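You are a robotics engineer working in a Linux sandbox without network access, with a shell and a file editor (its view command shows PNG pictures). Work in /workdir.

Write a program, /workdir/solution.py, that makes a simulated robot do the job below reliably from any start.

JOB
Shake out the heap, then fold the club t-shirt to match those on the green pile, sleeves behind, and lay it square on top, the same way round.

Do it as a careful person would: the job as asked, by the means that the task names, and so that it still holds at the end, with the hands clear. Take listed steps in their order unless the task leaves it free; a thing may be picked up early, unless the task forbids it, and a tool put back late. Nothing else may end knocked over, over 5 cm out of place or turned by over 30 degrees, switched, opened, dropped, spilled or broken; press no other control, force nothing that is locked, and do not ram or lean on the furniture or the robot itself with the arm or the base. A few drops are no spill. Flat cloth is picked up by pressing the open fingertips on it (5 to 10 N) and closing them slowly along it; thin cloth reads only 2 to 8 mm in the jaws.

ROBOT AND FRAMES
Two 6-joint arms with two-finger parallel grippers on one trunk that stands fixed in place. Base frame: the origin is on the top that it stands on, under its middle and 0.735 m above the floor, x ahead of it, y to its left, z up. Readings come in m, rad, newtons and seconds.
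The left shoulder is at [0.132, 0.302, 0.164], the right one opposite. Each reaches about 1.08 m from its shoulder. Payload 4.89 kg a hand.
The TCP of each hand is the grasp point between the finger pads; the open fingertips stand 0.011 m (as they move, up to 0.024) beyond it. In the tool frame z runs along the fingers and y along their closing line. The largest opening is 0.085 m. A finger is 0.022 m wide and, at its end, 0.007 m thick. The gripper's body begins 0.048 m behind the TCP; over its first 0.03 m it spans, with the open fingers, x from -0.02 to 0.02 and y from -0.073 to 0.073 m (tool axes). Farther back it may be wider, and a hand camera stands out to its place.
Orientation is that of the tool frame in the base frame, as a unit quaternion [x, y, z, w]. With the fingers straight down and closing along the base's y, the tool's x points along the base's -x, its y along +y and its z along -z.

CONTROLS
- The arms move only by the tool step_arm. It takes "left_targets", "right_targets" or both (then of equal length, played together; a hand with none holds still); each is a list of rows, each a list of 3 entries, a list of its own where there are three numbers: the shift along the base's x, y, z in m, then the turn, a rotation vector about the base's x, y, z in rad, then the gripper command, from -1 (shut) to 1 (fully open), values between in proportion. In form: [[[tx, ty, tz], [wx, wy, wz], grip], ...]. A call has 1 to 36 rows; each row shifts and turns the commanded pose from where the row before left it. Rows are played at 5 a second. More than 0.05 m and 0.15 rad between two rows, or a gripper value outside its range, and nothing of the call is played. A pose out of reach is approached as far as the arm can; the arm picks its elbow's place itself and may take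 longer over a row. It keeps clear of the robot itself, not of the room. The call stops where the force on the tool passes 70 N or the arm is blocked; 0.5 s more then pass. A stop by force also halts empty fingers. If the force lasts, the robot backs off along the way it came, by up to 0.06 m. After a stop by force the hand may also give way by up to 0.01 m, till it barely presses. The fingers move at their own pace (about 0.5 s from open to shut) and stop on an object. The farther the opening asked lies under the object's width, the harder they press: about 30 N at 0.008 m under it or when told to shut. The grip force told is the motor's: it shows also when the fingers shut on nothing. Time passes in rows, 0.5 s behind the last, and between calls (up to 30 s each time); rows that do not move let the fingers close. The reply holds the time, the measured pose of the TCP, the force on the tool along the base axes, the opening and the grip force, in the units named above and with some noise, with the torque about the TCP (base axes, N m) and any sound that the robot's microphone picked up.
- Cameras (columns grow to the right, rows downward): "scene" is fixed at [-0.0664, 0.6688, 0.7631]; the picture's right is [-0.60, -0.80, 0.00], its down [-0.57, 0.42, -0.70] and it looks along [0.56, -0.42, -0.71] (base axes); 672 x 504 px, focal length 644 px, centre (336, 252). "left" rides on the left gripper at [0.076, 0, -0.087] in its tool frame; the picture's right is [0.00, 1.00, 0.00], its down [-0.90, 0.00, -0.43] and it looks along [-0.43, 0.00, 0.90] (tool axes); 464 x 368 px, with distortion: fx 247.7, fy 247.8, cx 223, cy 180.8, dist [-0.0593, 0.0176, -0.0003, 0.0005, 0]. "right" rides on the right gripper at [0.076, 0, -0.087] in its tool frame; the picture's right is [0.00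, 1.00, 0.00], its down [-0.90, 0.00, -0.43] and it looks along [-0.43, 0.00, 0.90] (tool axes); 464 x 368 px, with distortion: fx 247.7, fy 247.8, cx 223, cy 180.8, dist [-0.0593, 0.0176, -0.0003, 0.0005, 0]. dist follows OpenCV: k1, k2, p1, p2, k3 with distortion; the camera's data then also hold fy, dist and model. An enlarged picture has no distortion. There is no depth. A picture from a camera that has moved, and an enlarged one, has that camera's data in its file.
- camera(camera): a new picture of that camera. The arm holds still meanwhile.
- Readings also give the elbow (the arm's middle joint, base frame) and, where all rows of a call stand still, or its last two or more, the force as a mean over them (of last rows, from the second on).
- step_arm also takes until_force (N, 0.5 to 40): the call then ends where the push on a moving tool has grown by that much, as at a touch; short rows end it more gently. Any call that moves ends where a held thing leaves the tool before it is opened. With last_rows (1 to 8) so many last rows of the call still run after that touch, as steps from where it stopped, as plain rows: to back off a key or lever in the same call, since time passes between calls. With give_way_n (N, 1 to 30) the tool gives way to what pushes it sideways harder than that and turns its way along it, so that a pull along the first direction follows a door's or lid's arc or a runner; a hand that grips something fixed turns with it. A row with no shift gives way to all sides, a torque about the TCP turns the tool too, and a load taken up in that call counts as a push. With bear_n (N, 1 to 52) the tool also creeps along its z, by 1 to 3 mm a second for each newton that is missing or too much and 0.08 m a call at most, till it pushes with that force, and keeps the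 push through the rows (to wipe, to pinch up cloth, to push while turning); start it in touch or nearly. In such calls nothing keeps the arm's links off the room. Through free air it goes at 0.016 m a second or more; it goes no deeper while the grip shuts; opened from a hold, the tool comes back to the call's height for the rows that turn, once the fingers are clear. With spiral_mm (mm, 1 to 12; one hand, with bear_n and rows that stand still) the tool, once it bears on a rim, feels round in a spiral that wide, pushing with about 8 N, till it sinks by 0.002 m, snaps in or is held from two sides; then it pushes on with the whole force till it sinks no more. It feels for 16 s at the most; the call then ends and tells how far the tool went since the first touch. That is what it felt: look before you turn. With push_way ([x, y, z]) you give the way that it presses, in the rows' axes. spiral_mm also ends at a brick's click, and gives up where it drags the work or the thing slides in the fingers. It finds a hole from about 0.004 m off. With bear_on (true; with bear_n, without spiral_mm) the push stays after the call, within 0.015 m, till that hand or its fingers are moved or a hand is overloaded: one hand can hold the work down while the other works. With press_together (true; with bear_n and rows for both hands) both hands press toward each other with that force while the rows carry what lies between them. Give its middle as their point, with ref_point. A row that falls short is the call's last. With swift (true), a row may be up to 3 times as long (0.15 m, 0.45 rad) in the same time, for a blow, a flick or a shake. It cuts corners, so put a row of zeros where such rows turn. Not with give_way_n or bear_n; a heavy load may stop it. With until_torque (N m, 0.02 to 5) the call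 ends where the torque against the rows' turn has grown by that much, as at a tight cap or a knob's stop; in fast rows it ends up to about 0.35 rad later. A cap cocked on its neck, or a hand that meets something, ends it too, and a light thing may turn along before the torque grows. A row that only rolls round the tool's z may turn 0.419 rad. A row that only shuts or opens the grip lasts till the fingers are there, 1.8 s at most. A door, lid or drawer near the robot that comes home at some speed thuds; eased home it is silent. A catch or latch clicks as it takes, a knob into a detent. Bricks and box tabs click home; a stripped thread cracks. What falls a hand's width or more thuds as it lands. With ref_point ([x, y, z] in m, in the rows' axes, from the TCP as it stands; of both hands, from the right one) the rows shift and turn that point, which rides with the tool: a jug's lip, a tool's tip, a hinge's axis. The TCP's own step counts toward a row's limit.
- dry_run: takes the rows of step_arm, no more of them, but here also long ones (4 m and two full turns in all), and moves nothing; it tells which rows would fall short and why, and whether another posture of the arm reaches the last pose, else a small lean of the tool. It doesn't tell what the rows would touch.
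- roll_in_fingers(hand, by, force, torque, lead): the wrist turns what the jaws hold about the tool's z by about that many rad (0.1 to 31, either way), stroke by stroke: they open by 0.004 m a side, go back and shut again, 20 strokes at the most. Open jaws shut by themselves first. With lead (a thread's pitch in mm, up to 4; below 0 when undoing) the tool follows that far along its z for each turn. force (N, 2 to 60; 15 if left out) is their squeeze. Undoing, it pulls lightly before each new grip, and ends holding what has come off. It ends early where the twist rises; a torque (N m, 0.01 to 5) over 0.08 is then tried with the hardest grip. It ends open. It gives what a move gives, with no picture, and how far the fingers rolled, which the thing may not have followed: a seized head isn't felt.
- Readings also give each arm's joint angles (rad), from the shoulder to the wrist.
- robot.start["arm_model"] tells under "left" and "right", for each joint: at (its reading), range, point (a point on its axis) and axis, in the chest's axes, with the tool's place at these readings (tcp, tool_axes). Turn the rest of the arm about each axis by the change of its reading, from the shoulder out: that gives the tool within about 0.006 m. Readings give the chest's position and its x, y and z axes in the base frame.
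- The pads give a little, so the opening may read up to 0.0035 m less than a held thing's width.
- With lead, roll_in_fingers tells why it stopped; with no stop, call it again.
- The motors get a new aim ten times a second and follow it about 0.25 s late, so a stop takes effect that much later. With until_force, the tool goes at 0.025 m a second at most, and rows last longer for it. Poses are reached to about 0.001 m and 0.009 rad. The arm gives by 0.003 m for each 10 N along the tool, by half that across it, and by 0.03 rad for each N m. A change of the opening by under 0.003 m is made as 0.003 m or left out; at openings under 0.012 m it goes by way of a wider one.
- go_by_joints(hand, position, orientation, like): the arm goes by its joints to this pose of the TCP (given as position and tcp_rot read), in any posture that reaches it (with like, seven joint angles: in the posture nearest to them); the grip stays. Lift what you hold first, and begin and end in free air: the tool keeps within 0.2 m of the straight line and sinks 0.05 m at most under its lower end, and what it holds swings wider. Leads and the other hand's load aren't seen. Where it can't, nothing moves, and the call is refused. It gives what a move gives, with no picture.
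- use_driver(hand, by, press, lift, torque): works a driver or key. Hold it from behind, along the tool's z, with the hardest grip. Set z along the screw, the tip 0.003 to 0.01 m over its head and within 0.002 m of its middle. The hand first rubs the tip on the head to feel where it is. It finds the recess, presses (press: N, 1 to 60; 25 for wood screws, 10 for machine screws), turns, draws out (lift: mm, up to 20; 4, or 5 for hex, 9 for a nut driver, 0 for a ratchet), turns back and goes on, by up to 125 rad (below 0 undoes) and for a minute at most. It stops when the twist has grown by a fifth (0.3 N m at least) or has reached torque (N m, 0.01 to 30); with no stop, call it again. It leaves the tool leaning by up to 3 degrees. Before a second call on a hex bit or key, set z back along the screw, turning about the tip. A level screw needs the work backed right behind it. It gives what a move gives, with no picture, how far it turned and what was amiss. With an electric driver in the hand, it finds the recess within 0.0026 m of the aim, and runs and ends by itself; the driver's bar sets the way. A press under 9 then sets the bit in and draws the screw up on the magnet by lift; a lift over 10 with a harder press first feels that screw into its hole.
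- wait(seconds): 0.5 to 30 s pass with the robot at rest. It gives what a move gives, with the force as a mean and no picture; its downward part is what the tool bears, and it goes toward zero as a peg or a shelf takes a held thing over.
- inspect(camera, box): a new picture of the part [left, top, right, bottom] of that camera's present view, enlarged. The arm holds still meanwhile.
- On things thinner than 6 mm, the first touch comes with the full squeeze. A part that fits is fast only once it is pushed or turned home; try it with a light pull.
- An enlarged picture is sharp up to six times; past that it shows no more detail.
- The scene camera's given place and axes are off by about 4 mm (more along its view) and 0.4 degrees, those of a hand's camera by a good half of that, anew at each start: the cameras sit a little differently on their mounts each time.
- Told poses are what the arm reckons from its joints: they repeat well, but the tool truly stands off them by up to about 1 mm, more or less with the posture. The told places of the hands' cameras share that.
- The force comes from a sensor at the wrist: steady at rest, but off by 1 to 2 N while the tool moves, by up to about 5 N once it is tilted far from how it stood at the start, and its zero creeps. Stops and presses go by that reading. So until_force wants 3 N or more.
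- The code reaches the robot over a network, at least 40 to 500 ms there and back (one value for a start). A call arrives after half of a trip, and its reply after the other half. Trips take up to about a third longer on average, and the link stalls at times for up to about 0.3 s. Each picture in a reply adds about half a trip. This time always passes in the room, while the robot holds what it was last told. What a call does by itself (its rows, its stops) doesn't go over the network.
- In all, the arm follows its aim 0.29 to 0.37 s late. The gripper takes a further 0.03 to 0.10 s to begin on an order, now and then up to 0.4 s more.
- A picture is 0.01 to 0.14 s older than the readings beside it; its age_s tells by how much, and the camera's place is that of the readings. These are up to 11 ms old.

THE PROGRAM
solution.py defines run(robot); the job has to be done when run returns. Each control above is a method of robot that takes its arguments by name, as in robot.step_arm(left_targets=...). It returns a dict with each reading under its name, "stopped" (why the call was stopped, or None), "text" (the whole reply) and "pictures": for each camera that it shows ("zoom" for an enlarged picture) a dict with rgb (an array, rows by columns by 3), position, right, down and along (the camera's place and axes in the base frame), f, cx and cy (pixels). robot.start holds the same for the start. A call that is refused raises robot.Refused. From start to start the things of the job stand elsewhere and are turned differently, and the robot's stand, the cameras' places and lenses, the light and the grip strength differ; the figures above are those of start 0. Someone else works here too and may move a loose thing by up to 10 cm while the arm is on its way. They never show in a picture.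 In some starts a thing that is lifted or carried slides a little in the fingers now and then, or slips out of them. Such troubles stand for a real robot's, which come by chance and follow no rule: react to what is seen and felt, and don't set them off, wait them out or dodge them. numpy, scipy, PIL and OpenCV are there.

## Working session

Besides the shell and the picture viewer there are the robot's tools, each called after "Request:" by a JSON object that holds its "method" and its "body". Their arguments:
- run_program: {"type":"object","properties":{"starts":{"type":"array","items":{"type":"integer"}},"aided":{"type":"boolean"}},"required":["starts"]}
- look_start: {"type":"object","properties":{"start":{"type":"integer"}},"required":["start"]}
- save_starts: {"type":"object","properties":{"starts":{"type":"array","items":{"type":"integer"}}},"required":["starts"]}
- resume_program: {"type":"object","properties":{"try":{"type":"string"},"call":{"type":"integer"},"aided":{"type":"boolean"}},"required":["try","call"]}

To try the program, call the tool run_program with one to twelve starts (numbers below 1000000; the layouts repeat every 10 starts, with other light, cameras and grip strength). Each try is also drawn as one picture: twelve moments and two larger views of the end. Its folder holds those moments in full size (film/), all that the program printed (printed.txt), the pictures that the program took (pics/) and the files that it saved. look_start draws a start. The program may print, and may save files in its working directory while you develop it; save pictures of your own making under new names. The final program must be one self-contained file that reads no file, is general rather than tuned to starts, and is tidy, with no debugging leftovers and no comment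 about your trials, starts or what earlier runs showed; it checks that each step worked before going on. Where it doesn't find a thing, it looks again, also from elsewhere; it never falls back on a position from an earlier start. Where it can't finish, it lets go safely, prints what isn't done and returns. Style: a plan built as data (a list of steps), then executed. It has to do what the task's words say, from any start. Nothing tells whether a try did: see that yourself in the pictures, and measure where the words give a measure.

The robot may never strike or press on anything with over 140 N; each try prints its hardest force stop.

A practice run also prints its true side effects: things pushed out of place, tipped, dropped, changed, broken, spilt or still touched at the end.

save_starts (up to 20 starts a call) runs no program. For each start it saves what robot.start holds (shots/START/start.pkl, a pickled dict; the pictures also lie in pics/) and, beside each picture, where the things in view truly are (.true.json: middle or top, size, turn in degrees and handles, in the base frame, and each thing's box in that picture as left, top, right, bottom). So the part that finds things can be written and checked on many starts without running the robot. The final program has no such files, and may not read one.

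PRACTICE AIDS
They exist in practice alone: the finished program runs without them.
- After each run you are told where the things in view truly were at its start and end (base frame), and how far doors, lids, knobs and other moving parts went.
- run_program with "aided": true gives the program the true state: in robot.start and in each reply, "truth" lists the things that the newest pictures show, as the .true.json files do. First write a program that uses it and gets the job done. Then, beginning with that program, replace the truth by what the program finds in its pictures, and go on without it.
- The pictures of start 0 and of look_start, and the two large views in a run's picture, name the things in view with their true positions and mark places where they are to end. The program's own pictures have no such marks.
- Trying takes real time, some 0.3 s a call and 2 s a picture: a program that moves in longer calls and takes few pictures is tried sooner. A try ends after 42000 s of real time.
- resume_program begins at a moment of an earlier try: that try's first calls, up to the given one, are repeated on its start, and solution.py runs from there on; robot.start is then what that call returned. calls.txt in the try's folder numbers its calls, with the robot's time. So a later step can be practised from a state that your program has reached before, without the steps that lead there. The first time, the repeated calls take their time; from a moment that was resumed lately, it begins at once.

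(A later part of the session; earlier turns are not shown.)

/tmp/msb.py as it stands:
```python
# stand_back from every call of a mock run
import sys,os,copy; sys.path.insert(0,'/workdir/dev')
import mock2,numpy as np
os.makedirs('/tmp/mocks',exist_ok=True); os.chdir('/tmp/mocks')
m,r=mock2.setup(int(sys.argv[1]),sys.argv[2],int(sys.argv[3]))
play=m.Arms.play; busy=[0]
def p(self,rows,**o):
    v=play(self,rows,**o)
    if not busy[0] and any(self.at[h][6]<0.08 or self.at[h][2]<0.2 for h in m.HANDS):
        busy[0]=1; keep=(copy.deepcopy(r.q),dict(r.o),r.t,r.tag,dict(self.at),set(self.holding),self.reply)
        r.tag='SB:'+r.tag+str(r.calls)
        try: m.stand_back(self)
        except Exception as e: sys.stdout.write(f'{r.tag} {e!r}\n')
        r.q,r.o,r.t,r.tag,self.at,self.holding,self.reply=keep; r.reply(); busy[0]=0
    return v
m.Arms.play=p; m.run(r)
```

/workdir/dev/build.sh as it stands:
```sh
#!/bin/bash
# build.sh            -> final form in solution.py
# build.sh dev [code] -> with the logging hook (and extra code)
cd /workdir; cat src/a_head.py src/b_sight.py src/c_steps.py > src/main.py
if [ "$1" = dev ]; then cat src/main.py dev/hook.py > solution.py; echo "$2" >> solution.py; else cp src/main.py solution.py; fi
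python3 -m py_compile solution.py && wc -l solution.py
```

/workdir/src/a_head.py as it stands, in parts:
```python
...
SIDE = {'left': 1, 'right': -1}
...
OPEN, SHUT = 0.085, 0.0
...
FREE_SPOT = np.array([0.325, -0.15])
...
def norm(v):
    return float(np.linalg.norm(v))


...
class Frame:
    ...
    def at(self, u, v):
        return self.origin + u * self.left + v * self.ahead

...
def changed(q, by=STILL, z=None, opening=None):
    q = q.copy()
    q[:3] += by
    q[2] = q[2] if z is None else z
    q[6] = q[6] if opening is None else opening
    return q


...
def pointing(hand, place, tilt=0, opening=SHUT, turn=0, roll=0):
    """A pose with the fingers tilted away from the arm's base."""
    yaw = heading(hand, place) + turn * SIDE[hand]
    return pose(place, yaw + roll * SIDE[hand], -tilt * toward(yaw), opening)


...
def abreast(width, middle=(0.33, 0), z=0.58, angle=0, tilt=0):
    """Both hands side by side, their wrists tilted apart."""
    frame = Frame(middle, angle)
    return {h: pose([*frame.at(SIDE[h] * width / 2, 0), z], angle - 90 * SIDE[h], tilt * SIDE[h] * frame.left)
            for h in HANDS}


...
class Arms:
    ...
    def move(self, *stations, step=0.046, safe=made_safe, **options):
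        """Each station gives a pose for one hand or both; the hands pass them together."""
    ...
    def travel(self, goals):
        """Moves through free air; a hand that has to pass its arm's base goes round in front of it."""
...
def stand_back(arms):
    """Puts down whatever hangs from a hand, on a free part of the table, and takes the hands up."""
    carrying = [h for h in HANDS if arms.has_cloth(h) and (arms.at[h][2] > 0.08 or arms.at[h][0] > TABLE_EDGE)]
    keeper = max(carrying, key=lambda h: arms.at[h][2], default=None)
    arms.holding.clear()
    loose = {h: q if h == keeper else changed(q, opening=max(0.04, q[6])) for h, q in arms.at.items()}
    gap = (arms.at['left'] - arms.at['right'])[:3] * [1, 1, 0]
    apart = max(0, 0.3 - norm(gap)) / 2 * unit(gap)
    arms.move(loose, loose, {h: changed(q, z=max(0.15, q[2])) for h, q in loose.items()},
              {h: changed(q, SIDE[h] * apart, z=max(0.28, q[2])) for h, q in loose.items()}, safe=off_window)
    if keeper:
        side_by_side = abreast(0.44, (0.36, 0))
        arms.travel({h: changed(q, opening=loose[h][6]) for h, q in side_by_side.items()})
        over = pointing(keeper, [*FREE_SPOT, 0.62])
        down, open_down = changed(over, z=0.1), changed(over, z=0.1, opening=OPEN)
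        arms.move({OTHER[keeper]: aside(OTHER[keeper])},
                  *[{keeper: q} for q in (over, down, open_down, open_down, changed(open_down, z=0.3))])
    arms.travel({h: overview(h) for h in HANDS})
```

```bash
cd /workdir && python3 - <<'EOF'
p='src/a_head.py'; s=open(p).read()
s=s.replace("""{h: changed(q, SIDE[h] * apart, z=max(0.28, q[2])) for h, q in loose.items()}, safe=off_window)""","""{h: changed(q, SIDE[h] * apart + [abs(apart[0]), 0, 0], z=max(0.28, q[2])) for h, q in loose.items()},
              safe=off_window)""")
s=s.replace("""        side_by_side = abreast(0.44, (0.36, 0))
        arms.travel({h: changed(q, opening=loose[h][6]) for h, q in side_by_side.items()})
        over = pointing(keeper, [*FREE_SPOT, 0.62])
        down, open_down = changed(over, z=0.1), changed(over, z=0.1, opening=OPEN)
""","""        arms.travel({h: changed(q, opening=loose[h][6]) for h, q in abreast(0.44, (0.36, 0), tilt=10).items()})
        over, down = pointing(keeper, [*FREE_SPOT, 0.58], 35), pointing(keeper, [*FREE_SPOT, 0.1])
        open_down = changed(down, opening=OPEN)
""")
open(p,'w').write(s)
EOF
dev/build.sh dev; (python3 /tmp/msb.py 8 3 1 > /tmp/sb2.txt &  python3 /tmp/msb.py 1 0 0 > /tmp/sb1.txt; wait); cat /tmp/sb1.txt /tmp/sb2.txt | grep -v "^MOCK [a-z]" | cut -c1-220
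```

```text
1178 solution.py
Cannot turn it over and fold one side in yet: the shirt does not lie flat.
MOCK SB:fold_in_half198 near {'L.elbow-R.hand': -0.016, 'L.upper-R.w2': 0.008, 'L.upper-R.hand': 0.004, 'L.elbow-R.w2': -0.006} l:[.479,.11,.28] r:[.184,.166,.28]
MOCK SB:fold_in_half198 near {'L.upper-R.hand': 0.025, 'L.elbow-R.w2': 0.012, 'L.elbow-R.hand': 0.005} l:[.413,.17,.385] r:[.413,-.17,.385]
MOCK SB:fold_in_half201 near {'L.upper-R.w2': 0.018, 'L.upper-R.hand': 0.014, 'L.elbow-R.w2': 0.001, 'L.elbow-R.hand': -0.008} l:[.475,.09,.28] r:[.18,.146,.28]
MOCK SB:fold_in_half201 near {'L.elbow-R.w2': 0.019, 'L.elbow-R.hand': 0.013} l:[.413,.17,.385] r:[.413,-.17,.385]
MOCK SB:fold_in_half204 left err 0.013 jump 0.14 l:[.492,.179,.28] r:[.197,.235,.28]
MOCK SB:fold_in_half204 near {'L.upper-R.w2': -0.017, 'L.upper-R.hand': -0.022, 'L.upper-R.box': -0.002, 'L.elbow-R.w2': -0.017, 'L.elbow-R.hand': -0.028, 'L.elbow-R.w1': 0.014} l:[.492,.179,.28] r:[.197,.235,.28]
MOCK SB:fold_in_half204 near {'L.upper-R.w2': 0.004, 'L.upper-R.hand': 0.001, 'L.upper-R.box': 0.015, 'L.elbow-R.w2': -0.002, 'L.elbow-R.hand': -0.011} l:[.413,.17,.385] r:[.413,-.17,.385]
MOCK SB:fold_in_half210 left err 0.000 jump 0.45 l:[.405,-.275,.28] r:[.111,-.217,.28]
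The shirt lies folded on the pile.
real 43 calls 359
Cannot turn it over and fold one side in yet: the shirt does not lie flat.
MOCK SB:fold_in_half198 near {'L.hand-R.elbow': -0.016, 'L.w2-R.upper': 0.007, 'L.w2-R.elbow': -0.006, 'L.hand-R.upper': 0.003} l:[.184,-.166,.28] r:[.479,-.11,.28]
MOCK SB:fold_in_half198 near {'L.w2-R.elbow': 0.012, 'L.hand-R.upper': 0.025, 'L.hand-R.elbow': 0.005} l:[.413,.17,.385] r:[.413,-.17,.385]
MOCK SB:fold_in_half201 near {'L.w2-R.upper': 0.018, 'L.w2-R.elbow': 0.001, 'L.hand-R.upper': 0.014, 'L.hand-R.elbow': -0.008} l:[.18,-.146,.28] r:[.475,-.09,.28]
MOCK SB:fold_in_half201 near {'L.w2-R.elbow': 0.019, 'L.hand-R.elbow': 0.013} l:[.413,.17,.385] r:[.413,-.17,.385]
MOCK SB:fold_in_half204 right err 0.013 jump 0.14 l:[.197,-.235,.28] r:[.492,-.179,.28]
MOCK SB:fold_in_half204 near {'L.w2-R.upper': -0.017, 'L.w2-R.elbow': -0.017, 'L.hand-R.upper': -0.022, 'L.hand-R.elbow': -0.028, 'L.box-R.upper': -0.002, 'L.w1-R.elbow': 0.014} l:[.197,-.235,.28] r:[.492,-.179,.28]
MOCK SB:fold_in_half204 near {'L.w2-R.upper': 0.004, 'L.w2-R.elbow': -0.002, 'L.hand-R.upper': 0.0, 'L.hand-R.elbow': -0.011, 'L.box-R.upper': 0.015} l:[.413,.17,.385] r:[.413,-.17,.385]
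MOCK SB:fold_in_half210 right err 0.000 jump 0.46 l:[.111,.217,.28] r:[.405,.275,.28]
The shirt lies folded on the pile.
real 41 calls 359
```

```bash
cd /workdir && python3 - <<'EOF'
p='src/a_head.py'; s=open(p).read()
a=s.index("    arms.move(loose, loose, {h: changed(q, z=max(0.15"); b=s.index("    if keeper:")
s=s[:a]+"""    raised = {h: changed(q, z=max(0.15, q[2])) for h, q in loose.items()}
    arms.move(loose, loose, raised, {h: changed(q, SIDE[h] * apart + [abs(apart[0]), 0, 0]) for h, q in raised.items()},
              safe=off_window)
"""+s[b:]
open(p,'w').write(s)
EOF
dev/build.sh dev; (python3 /tmp/msb.py 8 3 1 > /tmp/sb2.txt &  python3 /tmp/msb.py 1 0 0 > /tmp/sb1.txt; wait); cat /tmp/sb1.txt /tmp/sb2.txt | grep -v "^MOCK [a-z]" | cut -c1-220; grep -v "^\[c" /tmp/mock0/log.txt | cut -c1-200 | head -80
```

```text
1178 solution.py
Cannot turn it over and fold one side in yet: the shirt does not lie flat.
MOCK SB:fold_in_half198 near {'L.upper-R.w2': 0.018, 'L.upper-R.hand': 0.012} l:[.479,.11,.15] r:[.184,.166,.15]
MOCK SB:fold_in_half201 near {'L.upper-R.hand': 0.025} l:[.475,.09,.15] r:[.18,.146,.15]
MOCK SB:fold_in_half204 left err 0.013 jump 0.12 l:[.492,.179,.15] r:[.197,.235,.15]
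MOCK SB:fold_in_half204 near {'L.upper-R.w2': -0.012, 'L.upper-R.hand': -0.018, 'L.upper-R.box': 0.015} l:[.492,.179,.15] r:[.197,.235,.15]
MOCK SB:fold_in_half204 near {'L.upper-R.w2': 0.009, 'L.upper-R.hand': 0.004} l:[.413,.17,.385] r:[.413,-.17,.385]
The shirt lies folded on the pile.
real 40 calls 359
Cannot turn it over and fold one side in yet: the shirt does not lie flat.
MOCK SB:fold_in_half198 near {'L.w2-R.upper': 0.018, 'L.hand-R.upper': 0.012} l:[.184,-.166,.15] r:[.479,-.11,.15]
MOCK SB:fold_in_half201 near {'L.hand-R.upper': 0.024} l:[.18,-.146,.15] r:[.475,-.09,.15]
MOCK SB:fold_in_half204 right err 0.013 jump 0.12 l:[.197,-.235,.15] r:[.492,-.179,.15]
MOCK SB:fold_in_half204 near {'L.w2-R.upper': -0.012, 'L.hand-R.upper': -0.018, 'L.box-R.upper': 0.013} l:[.197,-.235,.15] r:[.492,-.179,.15]
MOCK SB:fold_in_half204 near {'L.w2-R.upper': 0.009, 'L.hand-R.upper': 0.003} l:[.413,.17,.385] r:[.413,-.17,.385]
The shirt lies folded on the pile.
real 39 calls 359
  = see_around c3 (S([.059,.628],0.046,w98)) 
    box (F([.06,.629],2.0) .207 .231) fill 0.96
  = find_pile c3 S([.059,.628],0.046,w98) F([.059,.628],0.4)
  = make_room c3  
  = see_shirt c9 S([.288,.453],0.028,w0) 
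  = find_tip c9 ([.282,.584] [-.209,.978]) 
  = pinch c11  
  = take_lowest c16 .452 
  = take_lowest c21 .521 
  = draw_taut c23 .601 
  = shake_and_lay c26  
  = shake_out c27  
  = see_shirt c30 S([.208,.035],0.108,w11) 
  = open_sleeves c30 ((F([-.098,-.012],-1.0) 1 [-.067,.185] [.269,.253])) 
  = find_side c30 ([-.051,.17] [.265,.232] left) 
  = pinch c32  
  = draw_taut c34 .422 
  = shake_and_lay c37  
  = lay_flat c38  
  = see_shirt c41 S([.218,-.095],0.167,w0) 
  = open_sleeves c41 ((F([.24,.157],-96.4) 1 [.422,.089] [.48,-.23]) (F([.261,.156],-98.4) -1 [.1,.167] [-.062,-.167])) 
  !! find_face_up Setback the shirt does not lie flat
>>> Cannot turn it over and fold one side in yet: the shirt does not lie flat.
  = see_shirt c43 S([.218,-.095],0.167,w0) 
  = open_sleeves c43 ((F([.24,.157],-96.4) 1 [.422,.089] [.48,-.23]) (F([.261,.156],-98.4) -1 [.1,.167] [-.062,-.167])) 
  = find_side c43 ([.404,.077] [.458,-.225] left) 
  = pinch c45  
  = draw_taut c47 .417 
  = shake_and_lay c50  
  = lay_flat c51  
  = see_shirt c54 S([.215,-.081],0.169,w95) 
  = open_sleeves c54 ((F([.213,.166],-92.4) 1 [.405,.135] [.472,-.207]) (F([.231,.161],-91.4) -1 [.093,.167] [-.048,-.2])) 
  = find_face_up c54 (F([.215,.165],-93.0) 1 [.405,.135] [.472,-.207]) 
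  = pinch c56  
  = shake_and_lay c60  
  = fold_over c61  
  = fold_first_side c62  
  = see_shirt c65 S([.252,-.092],0.139,w0) 
  = open_sleeves c65 ((F([.26,.155],-101.6) 1 [.418,.11] [.456,-.251])) 
  = find_one_side_in c65 (F([.246,.152],-100.0) 1 [.418,.11] [.456,-.251]) 
  = pinch c67  
  = fold_over c68  
  = fold_second_side c69  
  = see_shirt c72 S([.21,-.081],0.096,w0) 
    box (F([.214,-.077],-100.8) .215 .463) fill 0.96
  = find_strip c72 (F([.214,-.077],-100.8) .463) 
  = pinch c74  
  = fold_over c76  
  = fold_in_half c78  
  = see_shirt c81 S([.213,-.116],0.051,w0) 
    box (F([.212,-.118],-96.9) .218 .243) fill 0.97
  = find_folded c81 (F([.212,-.118],-96.9) .243) 
  = set_aside c84  
  = see_shirt c87 S([.324,-.14],0.050,w0) 
    box (F([.326,-.141],2.5) .217 .239) fill 0.97
  = find_set_aside c87 (F([.326,-.141],2.5) .239) 
  = see_around c89 (S([.059,.628],0.046,w99)) 
    box (F([.06,.629],2.0) .207 .231) fill 0.96
  = find_pile c89 S([.059,.628],0.046,w99) F([.059,.628],0.1)
  = see_around c95 (S([.341,.695],0.046,w99)) 
    box (F([.342,.695],4.4) .207 .231) fill 0.96
  = find_pile c95 S([.341,.695],0.046,w99) F([.342,.694],2.9)
  = see_around c101 (S([.351,.144],0.046,w99) S([.327,-.113],0.042,w0)) 
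    box (F([.352,.145],-1.1) .207 .231) fill 0.96
  = find_pile c101 S([.351,.144],0.046,w99) F([.351,.144],-3.1)
  = fetch_pile c101  
  = see_shirt c104 S([.324,-.14],0.050,w0) 
    box (F([.326,-.141],2.5) .217 .239) fill 0.97
  = find_set_aside c104 (F([.326,-.141],2.5) .239) 
  = pinch c106  
  = lay_on_pile c111  
  = see_around c113 (S([.357,.138],0.046,w99)) 
    box (F([.358,.139],-1.1) .207 .232) fill 0.96
  = find_pile c113 S([.357,.138],0.046,w99) F([.357,.137],-3.4)
    box (F([.358,.139],-1.1) .207 .232) fill 0.96
  = find_stacked c113 S([.357,.138],0.046,w99) 
  = see_around c119 (S([.351,.628],0.046,w99)) 
    box (F([.352,.628],4.8) .207 .231) fill 0.96
  = find_pile c119 S([.351,.628],0.046,w99) F([.352,.627],2.9)
  = see_around c125 (S([.135,.62],0.046,w99)) 
```

```bash
cd /workdir && python3 - <<'EOF'
p='src/a_head.py'; s=open(p).read()
a=s.index("    gap = (arms.at['left']"); b=s.index("    if keeper:")
s=s[:a]+"""    raised = {h: changed(q, z=max(0.15, q[2])) for h, q in loose.items()}
    apart = max(0, 0.3 - norm((arms.at['left'] - arms.at['right'])[:2])) / 2
    arms.move(loose, loose, raised, {h: changed(q, [0, SIDE[h] * apart, 0]) for h, q in raised.items()}, safe=off_window)
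"""+s[b:]
open(p,'w').write(s)
EOF
dev/build.sh dev; (python3 /tmp/msb.py 8 3 1 > /tmp/sb2.txt &  python3 /tmp/msb.py 1 0 0 > /tmp/sb1.txt; wait); cat /tmp/sb1.txt /tmp/sb2.txt | grep -v "^MOCK [a-z]" | cut -c1-220; dev/build.sh dev "TIME_ALLOWED = 560"
```

```text
1176 solution.py
MOCK SB:shake_out40 right err 0.098 jump 0.32 l:[.4,-.07,.309] r:[.4,-.37,.83]
MOCK SB:shake_out40 right err 0.920 jump 3.09 l:[.364,.191,.553] r:[.364,-.235,.605]
Cannot turn it over and fold one side in yet: the shirt does not lie flat.
MOCK SB:fold_in_half199 left err 0.004 jump 0.12 l:[.332,.199,.15] r:[.184,.077,.15]
MOCK SB:fold_in_half205 left err 0.050 jump 0.12 l:[.345,.268,.15] r:[.197,.146,.15]
MOCK SB:fold_in_half208 near {'L.hand-R.cam': 0.02, 'L.box-R.cam': 0.019, 'L.knuckle-R.cam': 0.016} l:[.269,-.137,.15] r:[.12,-.257,.15]
MOCK SB:fold_in_half211 near {'L.hand-R.cam': 0.019, 'L.knuckle-R.cam': 0.019, 'L.box-R.cam': 0.021} l:[.259,-.186,.154] r:[.111,-.306,.156]
MOCK SB:fold_in_half211 near {'L.box-R.hand': 0.02, 'L.w2-R.hand': 0.025} l:[.413,.17,.385] r:[.413,-.17,.385]
The shirt lies folded on the pile.
real 40 calls 360
MOCK SB:shake_out40 right err 0.098 jump 0.32 l:[.4,-.07,.309] r:[.4,-.37,.83]
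MOCK SB:shake_out40 right err 0.920 jump 3.09 l:[.364,.191,.553] r:[.364,-.235,.605]
Cannot turn it over and fold one side in yet: the shirt does not lie flat.
MOCK SB:fold_in_half199 right err 0.004 jump 0.12 l:[.184,-.077,.15] r:[.332,-.199,.15]
MOCK SB:fold_in_half205 right err 0.050 jump 0.12 l:[.197,-.146,.15] r:[.345,-.268,.15]
MOCK SB:fold_in_half208 near {'L.cam-R.box': 0.019, 'L.cam-R.hand': 0.023, 'L.cam-R.knuckle': 0.016} l:[.12,.257,.15] r:[.269,.137,.15]
MOCK SB:fold_in_half211 near {'L.cam-R.hand': 0.02, 'L.cam-R.box': 0.018, 'L.cam-R.knuckle': 0.018, 'L.hand-R.w1': 0.021, 'L.hand-R.w2': 0.021, 'L.hand-R.box': 0.022} l:[.111,.306,.156] r:[.259,.186,.154]
MOCK SB:fold_in_half211 near {'L.w2-R.box': 0.022, 'L.hand-R.w1': 0.021, 'L.hand-R.w2': 0.02, 'L.hand-R.box': 0.016, 'L.hand-R.hand': 0.024} l:[.413,.17,.385] r:[.413,-.17,.385]
The shirt lies folded on the pile.
real 40 calls 360
1176 solution.py
```

Request:
{"method": "run_program", "body": {"starts": [20,21,22,23,24,25], "aided": true}}

```text
start 20: the program ran to its end; ended at 617 s after 220 calls; force stops 0; side effects: none; picture: runs/023_start20/film.png
truly, at the start (base frame, m): green club t-shirt middle [0.289, 0.454, 0.03], its own corners (two of the hem, then the upper outer ends) [[0.24, 0.516, 0.002], [0.264, 0.437, 0.005], [0.229, 0.392, 0.001], [0.298, 0.558, 0.001]], the middle of its top edge [0.354, 0.375, 0.009], 17% lying open
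truly, at the end (base frame, m): green club t-shirt middle [0.196, 0.063, 0.006], its own corners (two of the hem, then the upper outer ends) [[-0.045, 0.159, 0.011], [0.128, 0.25, 0.004], [0.429, 0.186, 0.005], [0.088, -0.179, 0.013]], the middle of its top edge [0.339, -0.066, 0.002], 75% lying open
Cannot turn it over and fold one side in yet: the shirt does not lie flat.
Cannot slide the pile back yet: the shirt does not lie square on the pile.
Cannot turn it over and fold one side in yet: the shirt does not lie flat.
Cannot lay the shirt flat yet: no side of the shirt lies open.
Not done: turn it over and fold one side in; fold the other side in; fold it in half; set it aside; slide the pile out; lay the shirt on the pile; slide the pile back; take the hands clear
real 4491 calls 220

start 21: the program ran to its end; ended at 459 s after 198 calls; force stops 0; side effects: none; picture: runs/023_start21/film.png
truly, at the start (base frame, m): green club t-shirt middle [0.296, 0.457, 0.03], its own corners (two of the hem, then the upper outer ends) [[0.335, 0.527, 0.002], [0.271, 0.474, 0.005], [0.216, 0.489, 0.001], [0.396, 0.489, 0.001]], the middle of its top edge [0.249, 0.367, 0.009], 17% lying open
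truly, at the end (base frame, m): green club t-shirt middle [0.017, 0.64, 0.054], its own corners (two of the hem, then the upper outer ends) [[-0.035, 0.523, 0.049], [-0.107, 0.681, 0.047], [-0.027, 0.599, 0.05], [-0.035, 0.633, 0.057]], the middle of its top edge [-0.082, 0.606, 0.044], 28% lying open
Cannot turn it over and fold one side in yet: the shirt does not lie open and face up.
Cannot slide the pile back yet: the shirt does not lie square on the pile.
Failed to take the shirt off the pile: the cloth slipped from the fingers.
Cannot shake out the heap yet: the shirt is not to be seen.
Cannot shake out the heap yet: the shirt is not to be seen.
Cannot shake out the heap yet: the shirt is not to be seen.
Cannot shake out the heap yet: the shirt is not to be seen.
Cannot shake out the heap yet: the shirt is not to be seen.
Cannot have the pile out of the way yet: it has been tried often enough.
Not done: have the pile out of the way; shake out the heap; lay the shirt flat; turn it over and fold one side in; fold the other side in; fold it in half; set it aside; slide the pile out; lay the shirt on the pile; slide the pile back; take the hands clear
real 2700 calls 198

start 22: the program ran to its end; ended at 507 s after 186 calls; force stops 0; side effects: none; picture: runs/023_start22/film.png
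truly, at the start (base frame, m): green club t-shirt middle [0.292, 0.456, 0.03], its own corners (two of the hem, then the upper outer ends) [[0.279, 0.535, 0.002], [0.261, 0.454, 0.005], [0.209, 0.432, 0.001], [0.35, 0.543, 0.001]], the middle of its top edge [0.31, 0.356, 0.009], 18% lying open
truly, at the end (base frame, m): green club t-shirt middle [0.33, -0.143, 0.039], its own corners (two of the hem, then the upper outer ends) [[0.256, -0.125, 0.002], [0.315, -0.09, 0.002], [0.285, -0.117, 0.049], [0.301, -0.128, 0.077]], the middle of its top edge [0.237, -0.113, 0.014], 16% lying open
Cannot turn it over and fold one side in yet: the shirt does not lie open and face up.
Cannot slide the pile back yet: the shirt does not lie square on the pile.
Cannot shake out the heap yet: the shirt is not to be seen.
Cannot shake out the heap yet: the shirt is not to be seen.
Cannot shake out the heap yet: the shirt is not to be seen.
Cannot shake out the heap yet: the shirt is not to be seen.
Cannot shake out the heap yet: the shirt is not to be seen.
Cannot have the pile out of the way yet: it has been tried often enough.
Not done: have the pile out of the way; shake out the heap; lay the shirt flat; turn it over and fold one side in; fold the other side in; fold it in half; set it aside; slide the pile out; lay the shirt on the pile; slide the pile back; take the hands clear
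real 2907 calls 186

start 23: the program ran to its end; ended at 340 s after 134 calls; force stops 0; side effects: none; picture: runs/023_start23/film.png
truly, at the start (base frame, m): green club t-shirt middle [0.296, 0.457, 0.03], its own corners (two of the hem, then the upper outer ends) [[0.331, 0.529, 0.002], [0.27, 0.473, 0.005], [0.214, 0.485, 0.001], [0.394, 0.494, 0.001]], the middle of its top edge [0.253, 0.365, 0.009], 18% lying open; folded green t-shirt middle [0.061, 0.662, 0.031], turned 89.0 degrees
truly, at the end (base frame, m): green club t-shirt middle [0.067, 0.652, 0.053], its own corners (two of the hem, then the upper outer ends) [[-0.017, 0.505, 0.002], [-0.029, 0.694, 0.052], [0.02, 0.625, 0.046], [0.03, 0.681, 0.063]], the middle of its top edge [-0.042, 0.675, 0.043], 30% lying open
Cannot turn it over and fold one side in yet: the shirt does not lie open and face up.
The shirt lies folded on the pile.
real 2518 calls 134

start 24: the program ran to its end; ended at 583 s after 207 calls; force stops 0; side effects: none; picture: runs/023_start24/film.png
truly, at the start (base frame, m): green club t-shirt middle [0.296, 0.443, 0.03], its own corners (two of the hem, then the upper outer ends) [[0.286, 0.364, 0.002], [0.326, 0.437, 0.005], [0.383, 0.443, 0.001], [0.216, 0.377, 0.001]], the middle of its top edge [0.307, 0.544, 0.009], 18% lying open
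truly, at the end (base frame, m): green club t-shirt middle [0.065, 0.64, 0.054], its own corners (two of the hem, then the upper outer ends) [[-0.024, 0.574, 0.061], [-0.03, 0.764, 0.017], [0.021, 0.644, 0.054], [0.036, 0.667, 0.047]], the middle of its top edge [-0.049, 0.632, 0.044], 30% lying open
Cannot lay the shirt flat yet: no side of the shirt lies open.
Cannot turn it over and fold one side in yet: the shirt does not lie flat.
Failed to lay the shirt flat: the hands did not have a side of the shirt.
Cannot lay the shirt flat yet: no side of the shirt lies open.
Cannot turn it over and fold one side in yet: the shirt does not lie open and face up.
Not done: take the hands clear
real 4445 calls 207

start 25: the program ran to its end; ended at 523 s after 236 calls; force stops 0; side effects: club pile was pushed out of place; club tee is still touched; picture: runs/023_start25/film.png
truly, at the start (base frame, m): green club t-shirt middle [0.292, 0.456, 0.03], its own corners (two of the hem, then the upper outer ends) [[0.28, 0.535, 0.002], [0.262, 0.454, 0.005], [0.209, 0.433, 0.001], [0.352, 0.542, 0.001]], the middle of its top edge [0.309, 0.356, 0.009], 17% lying open
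truly, at the end (base frame, m): green club t-shirt middle [0.188, 0.254, 0.059], its own corners (two of the hem, then the upper outer ends) [[0.174, 0.176, 0.043], [0.269, 0.281, 0.043], [0.185, 0.291, 0.019], [0.153, 0.203, 0.042]], the middle of its top edge [0.139, 0.256, 0.05], 19% lying open; folded green t-shirt middle [0.215, 0.188, 0.01], turned 128.0 degrees; folded green t-shirt middle [0.219, 0.189, 0.031], turned 130.0 degrees
Cannot lay the shirt flat yet: no side of the shirt lies open.
Cannot turn it over and fold one side in yet: the shirt does not lie open and face up.
Cannot slide the pile back yet: the shirt does not lie square on the pile.
Failed to have the pile out of the way: the pile did not follow the hand.
Cannot shake out the heap yet: the shirt is not to be seen.
Cannot shake out the heap yet: the shirt is not to be seen.
Cannot shake out the heap yet: the shirt is not to be seen.
Cannot shake out the heap yet: the shirt is not to be seen.
Cannot have the pile out of the way yet: it has been tried often enough.
Not done: have the pile out of the way; shake out the heap; lay the shirt flat; turn it over and fold one side in; fold the other side in; fold it in half; set it aside; slide the pile out; lay the shirt on the pile; slide the pile back; take the hands clear
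Failed to put the pile back: a hand did not reach its place.
Failed to put the pile back: a hand did not reach its place.
Failed to put the pile back: a hand did not reach its place.
Failed to put the pile back: a hand did not reach its place.
Failed to put the pile back: a hand did not reach its place.
Failed to put the pile back: a hand did not reach its place.
Failed to put the pile back: a hand did not reach its place.
Failed to put the pile back: a hand did not reach its place.
Failed to put the pile back: a hand did not reach its place.
Failed to put the pile back: a hand did not reach its place.
Failed to put the pile back: a hand did not reach its place.
The pile is not back in its place.
real 3565 calls 236
```

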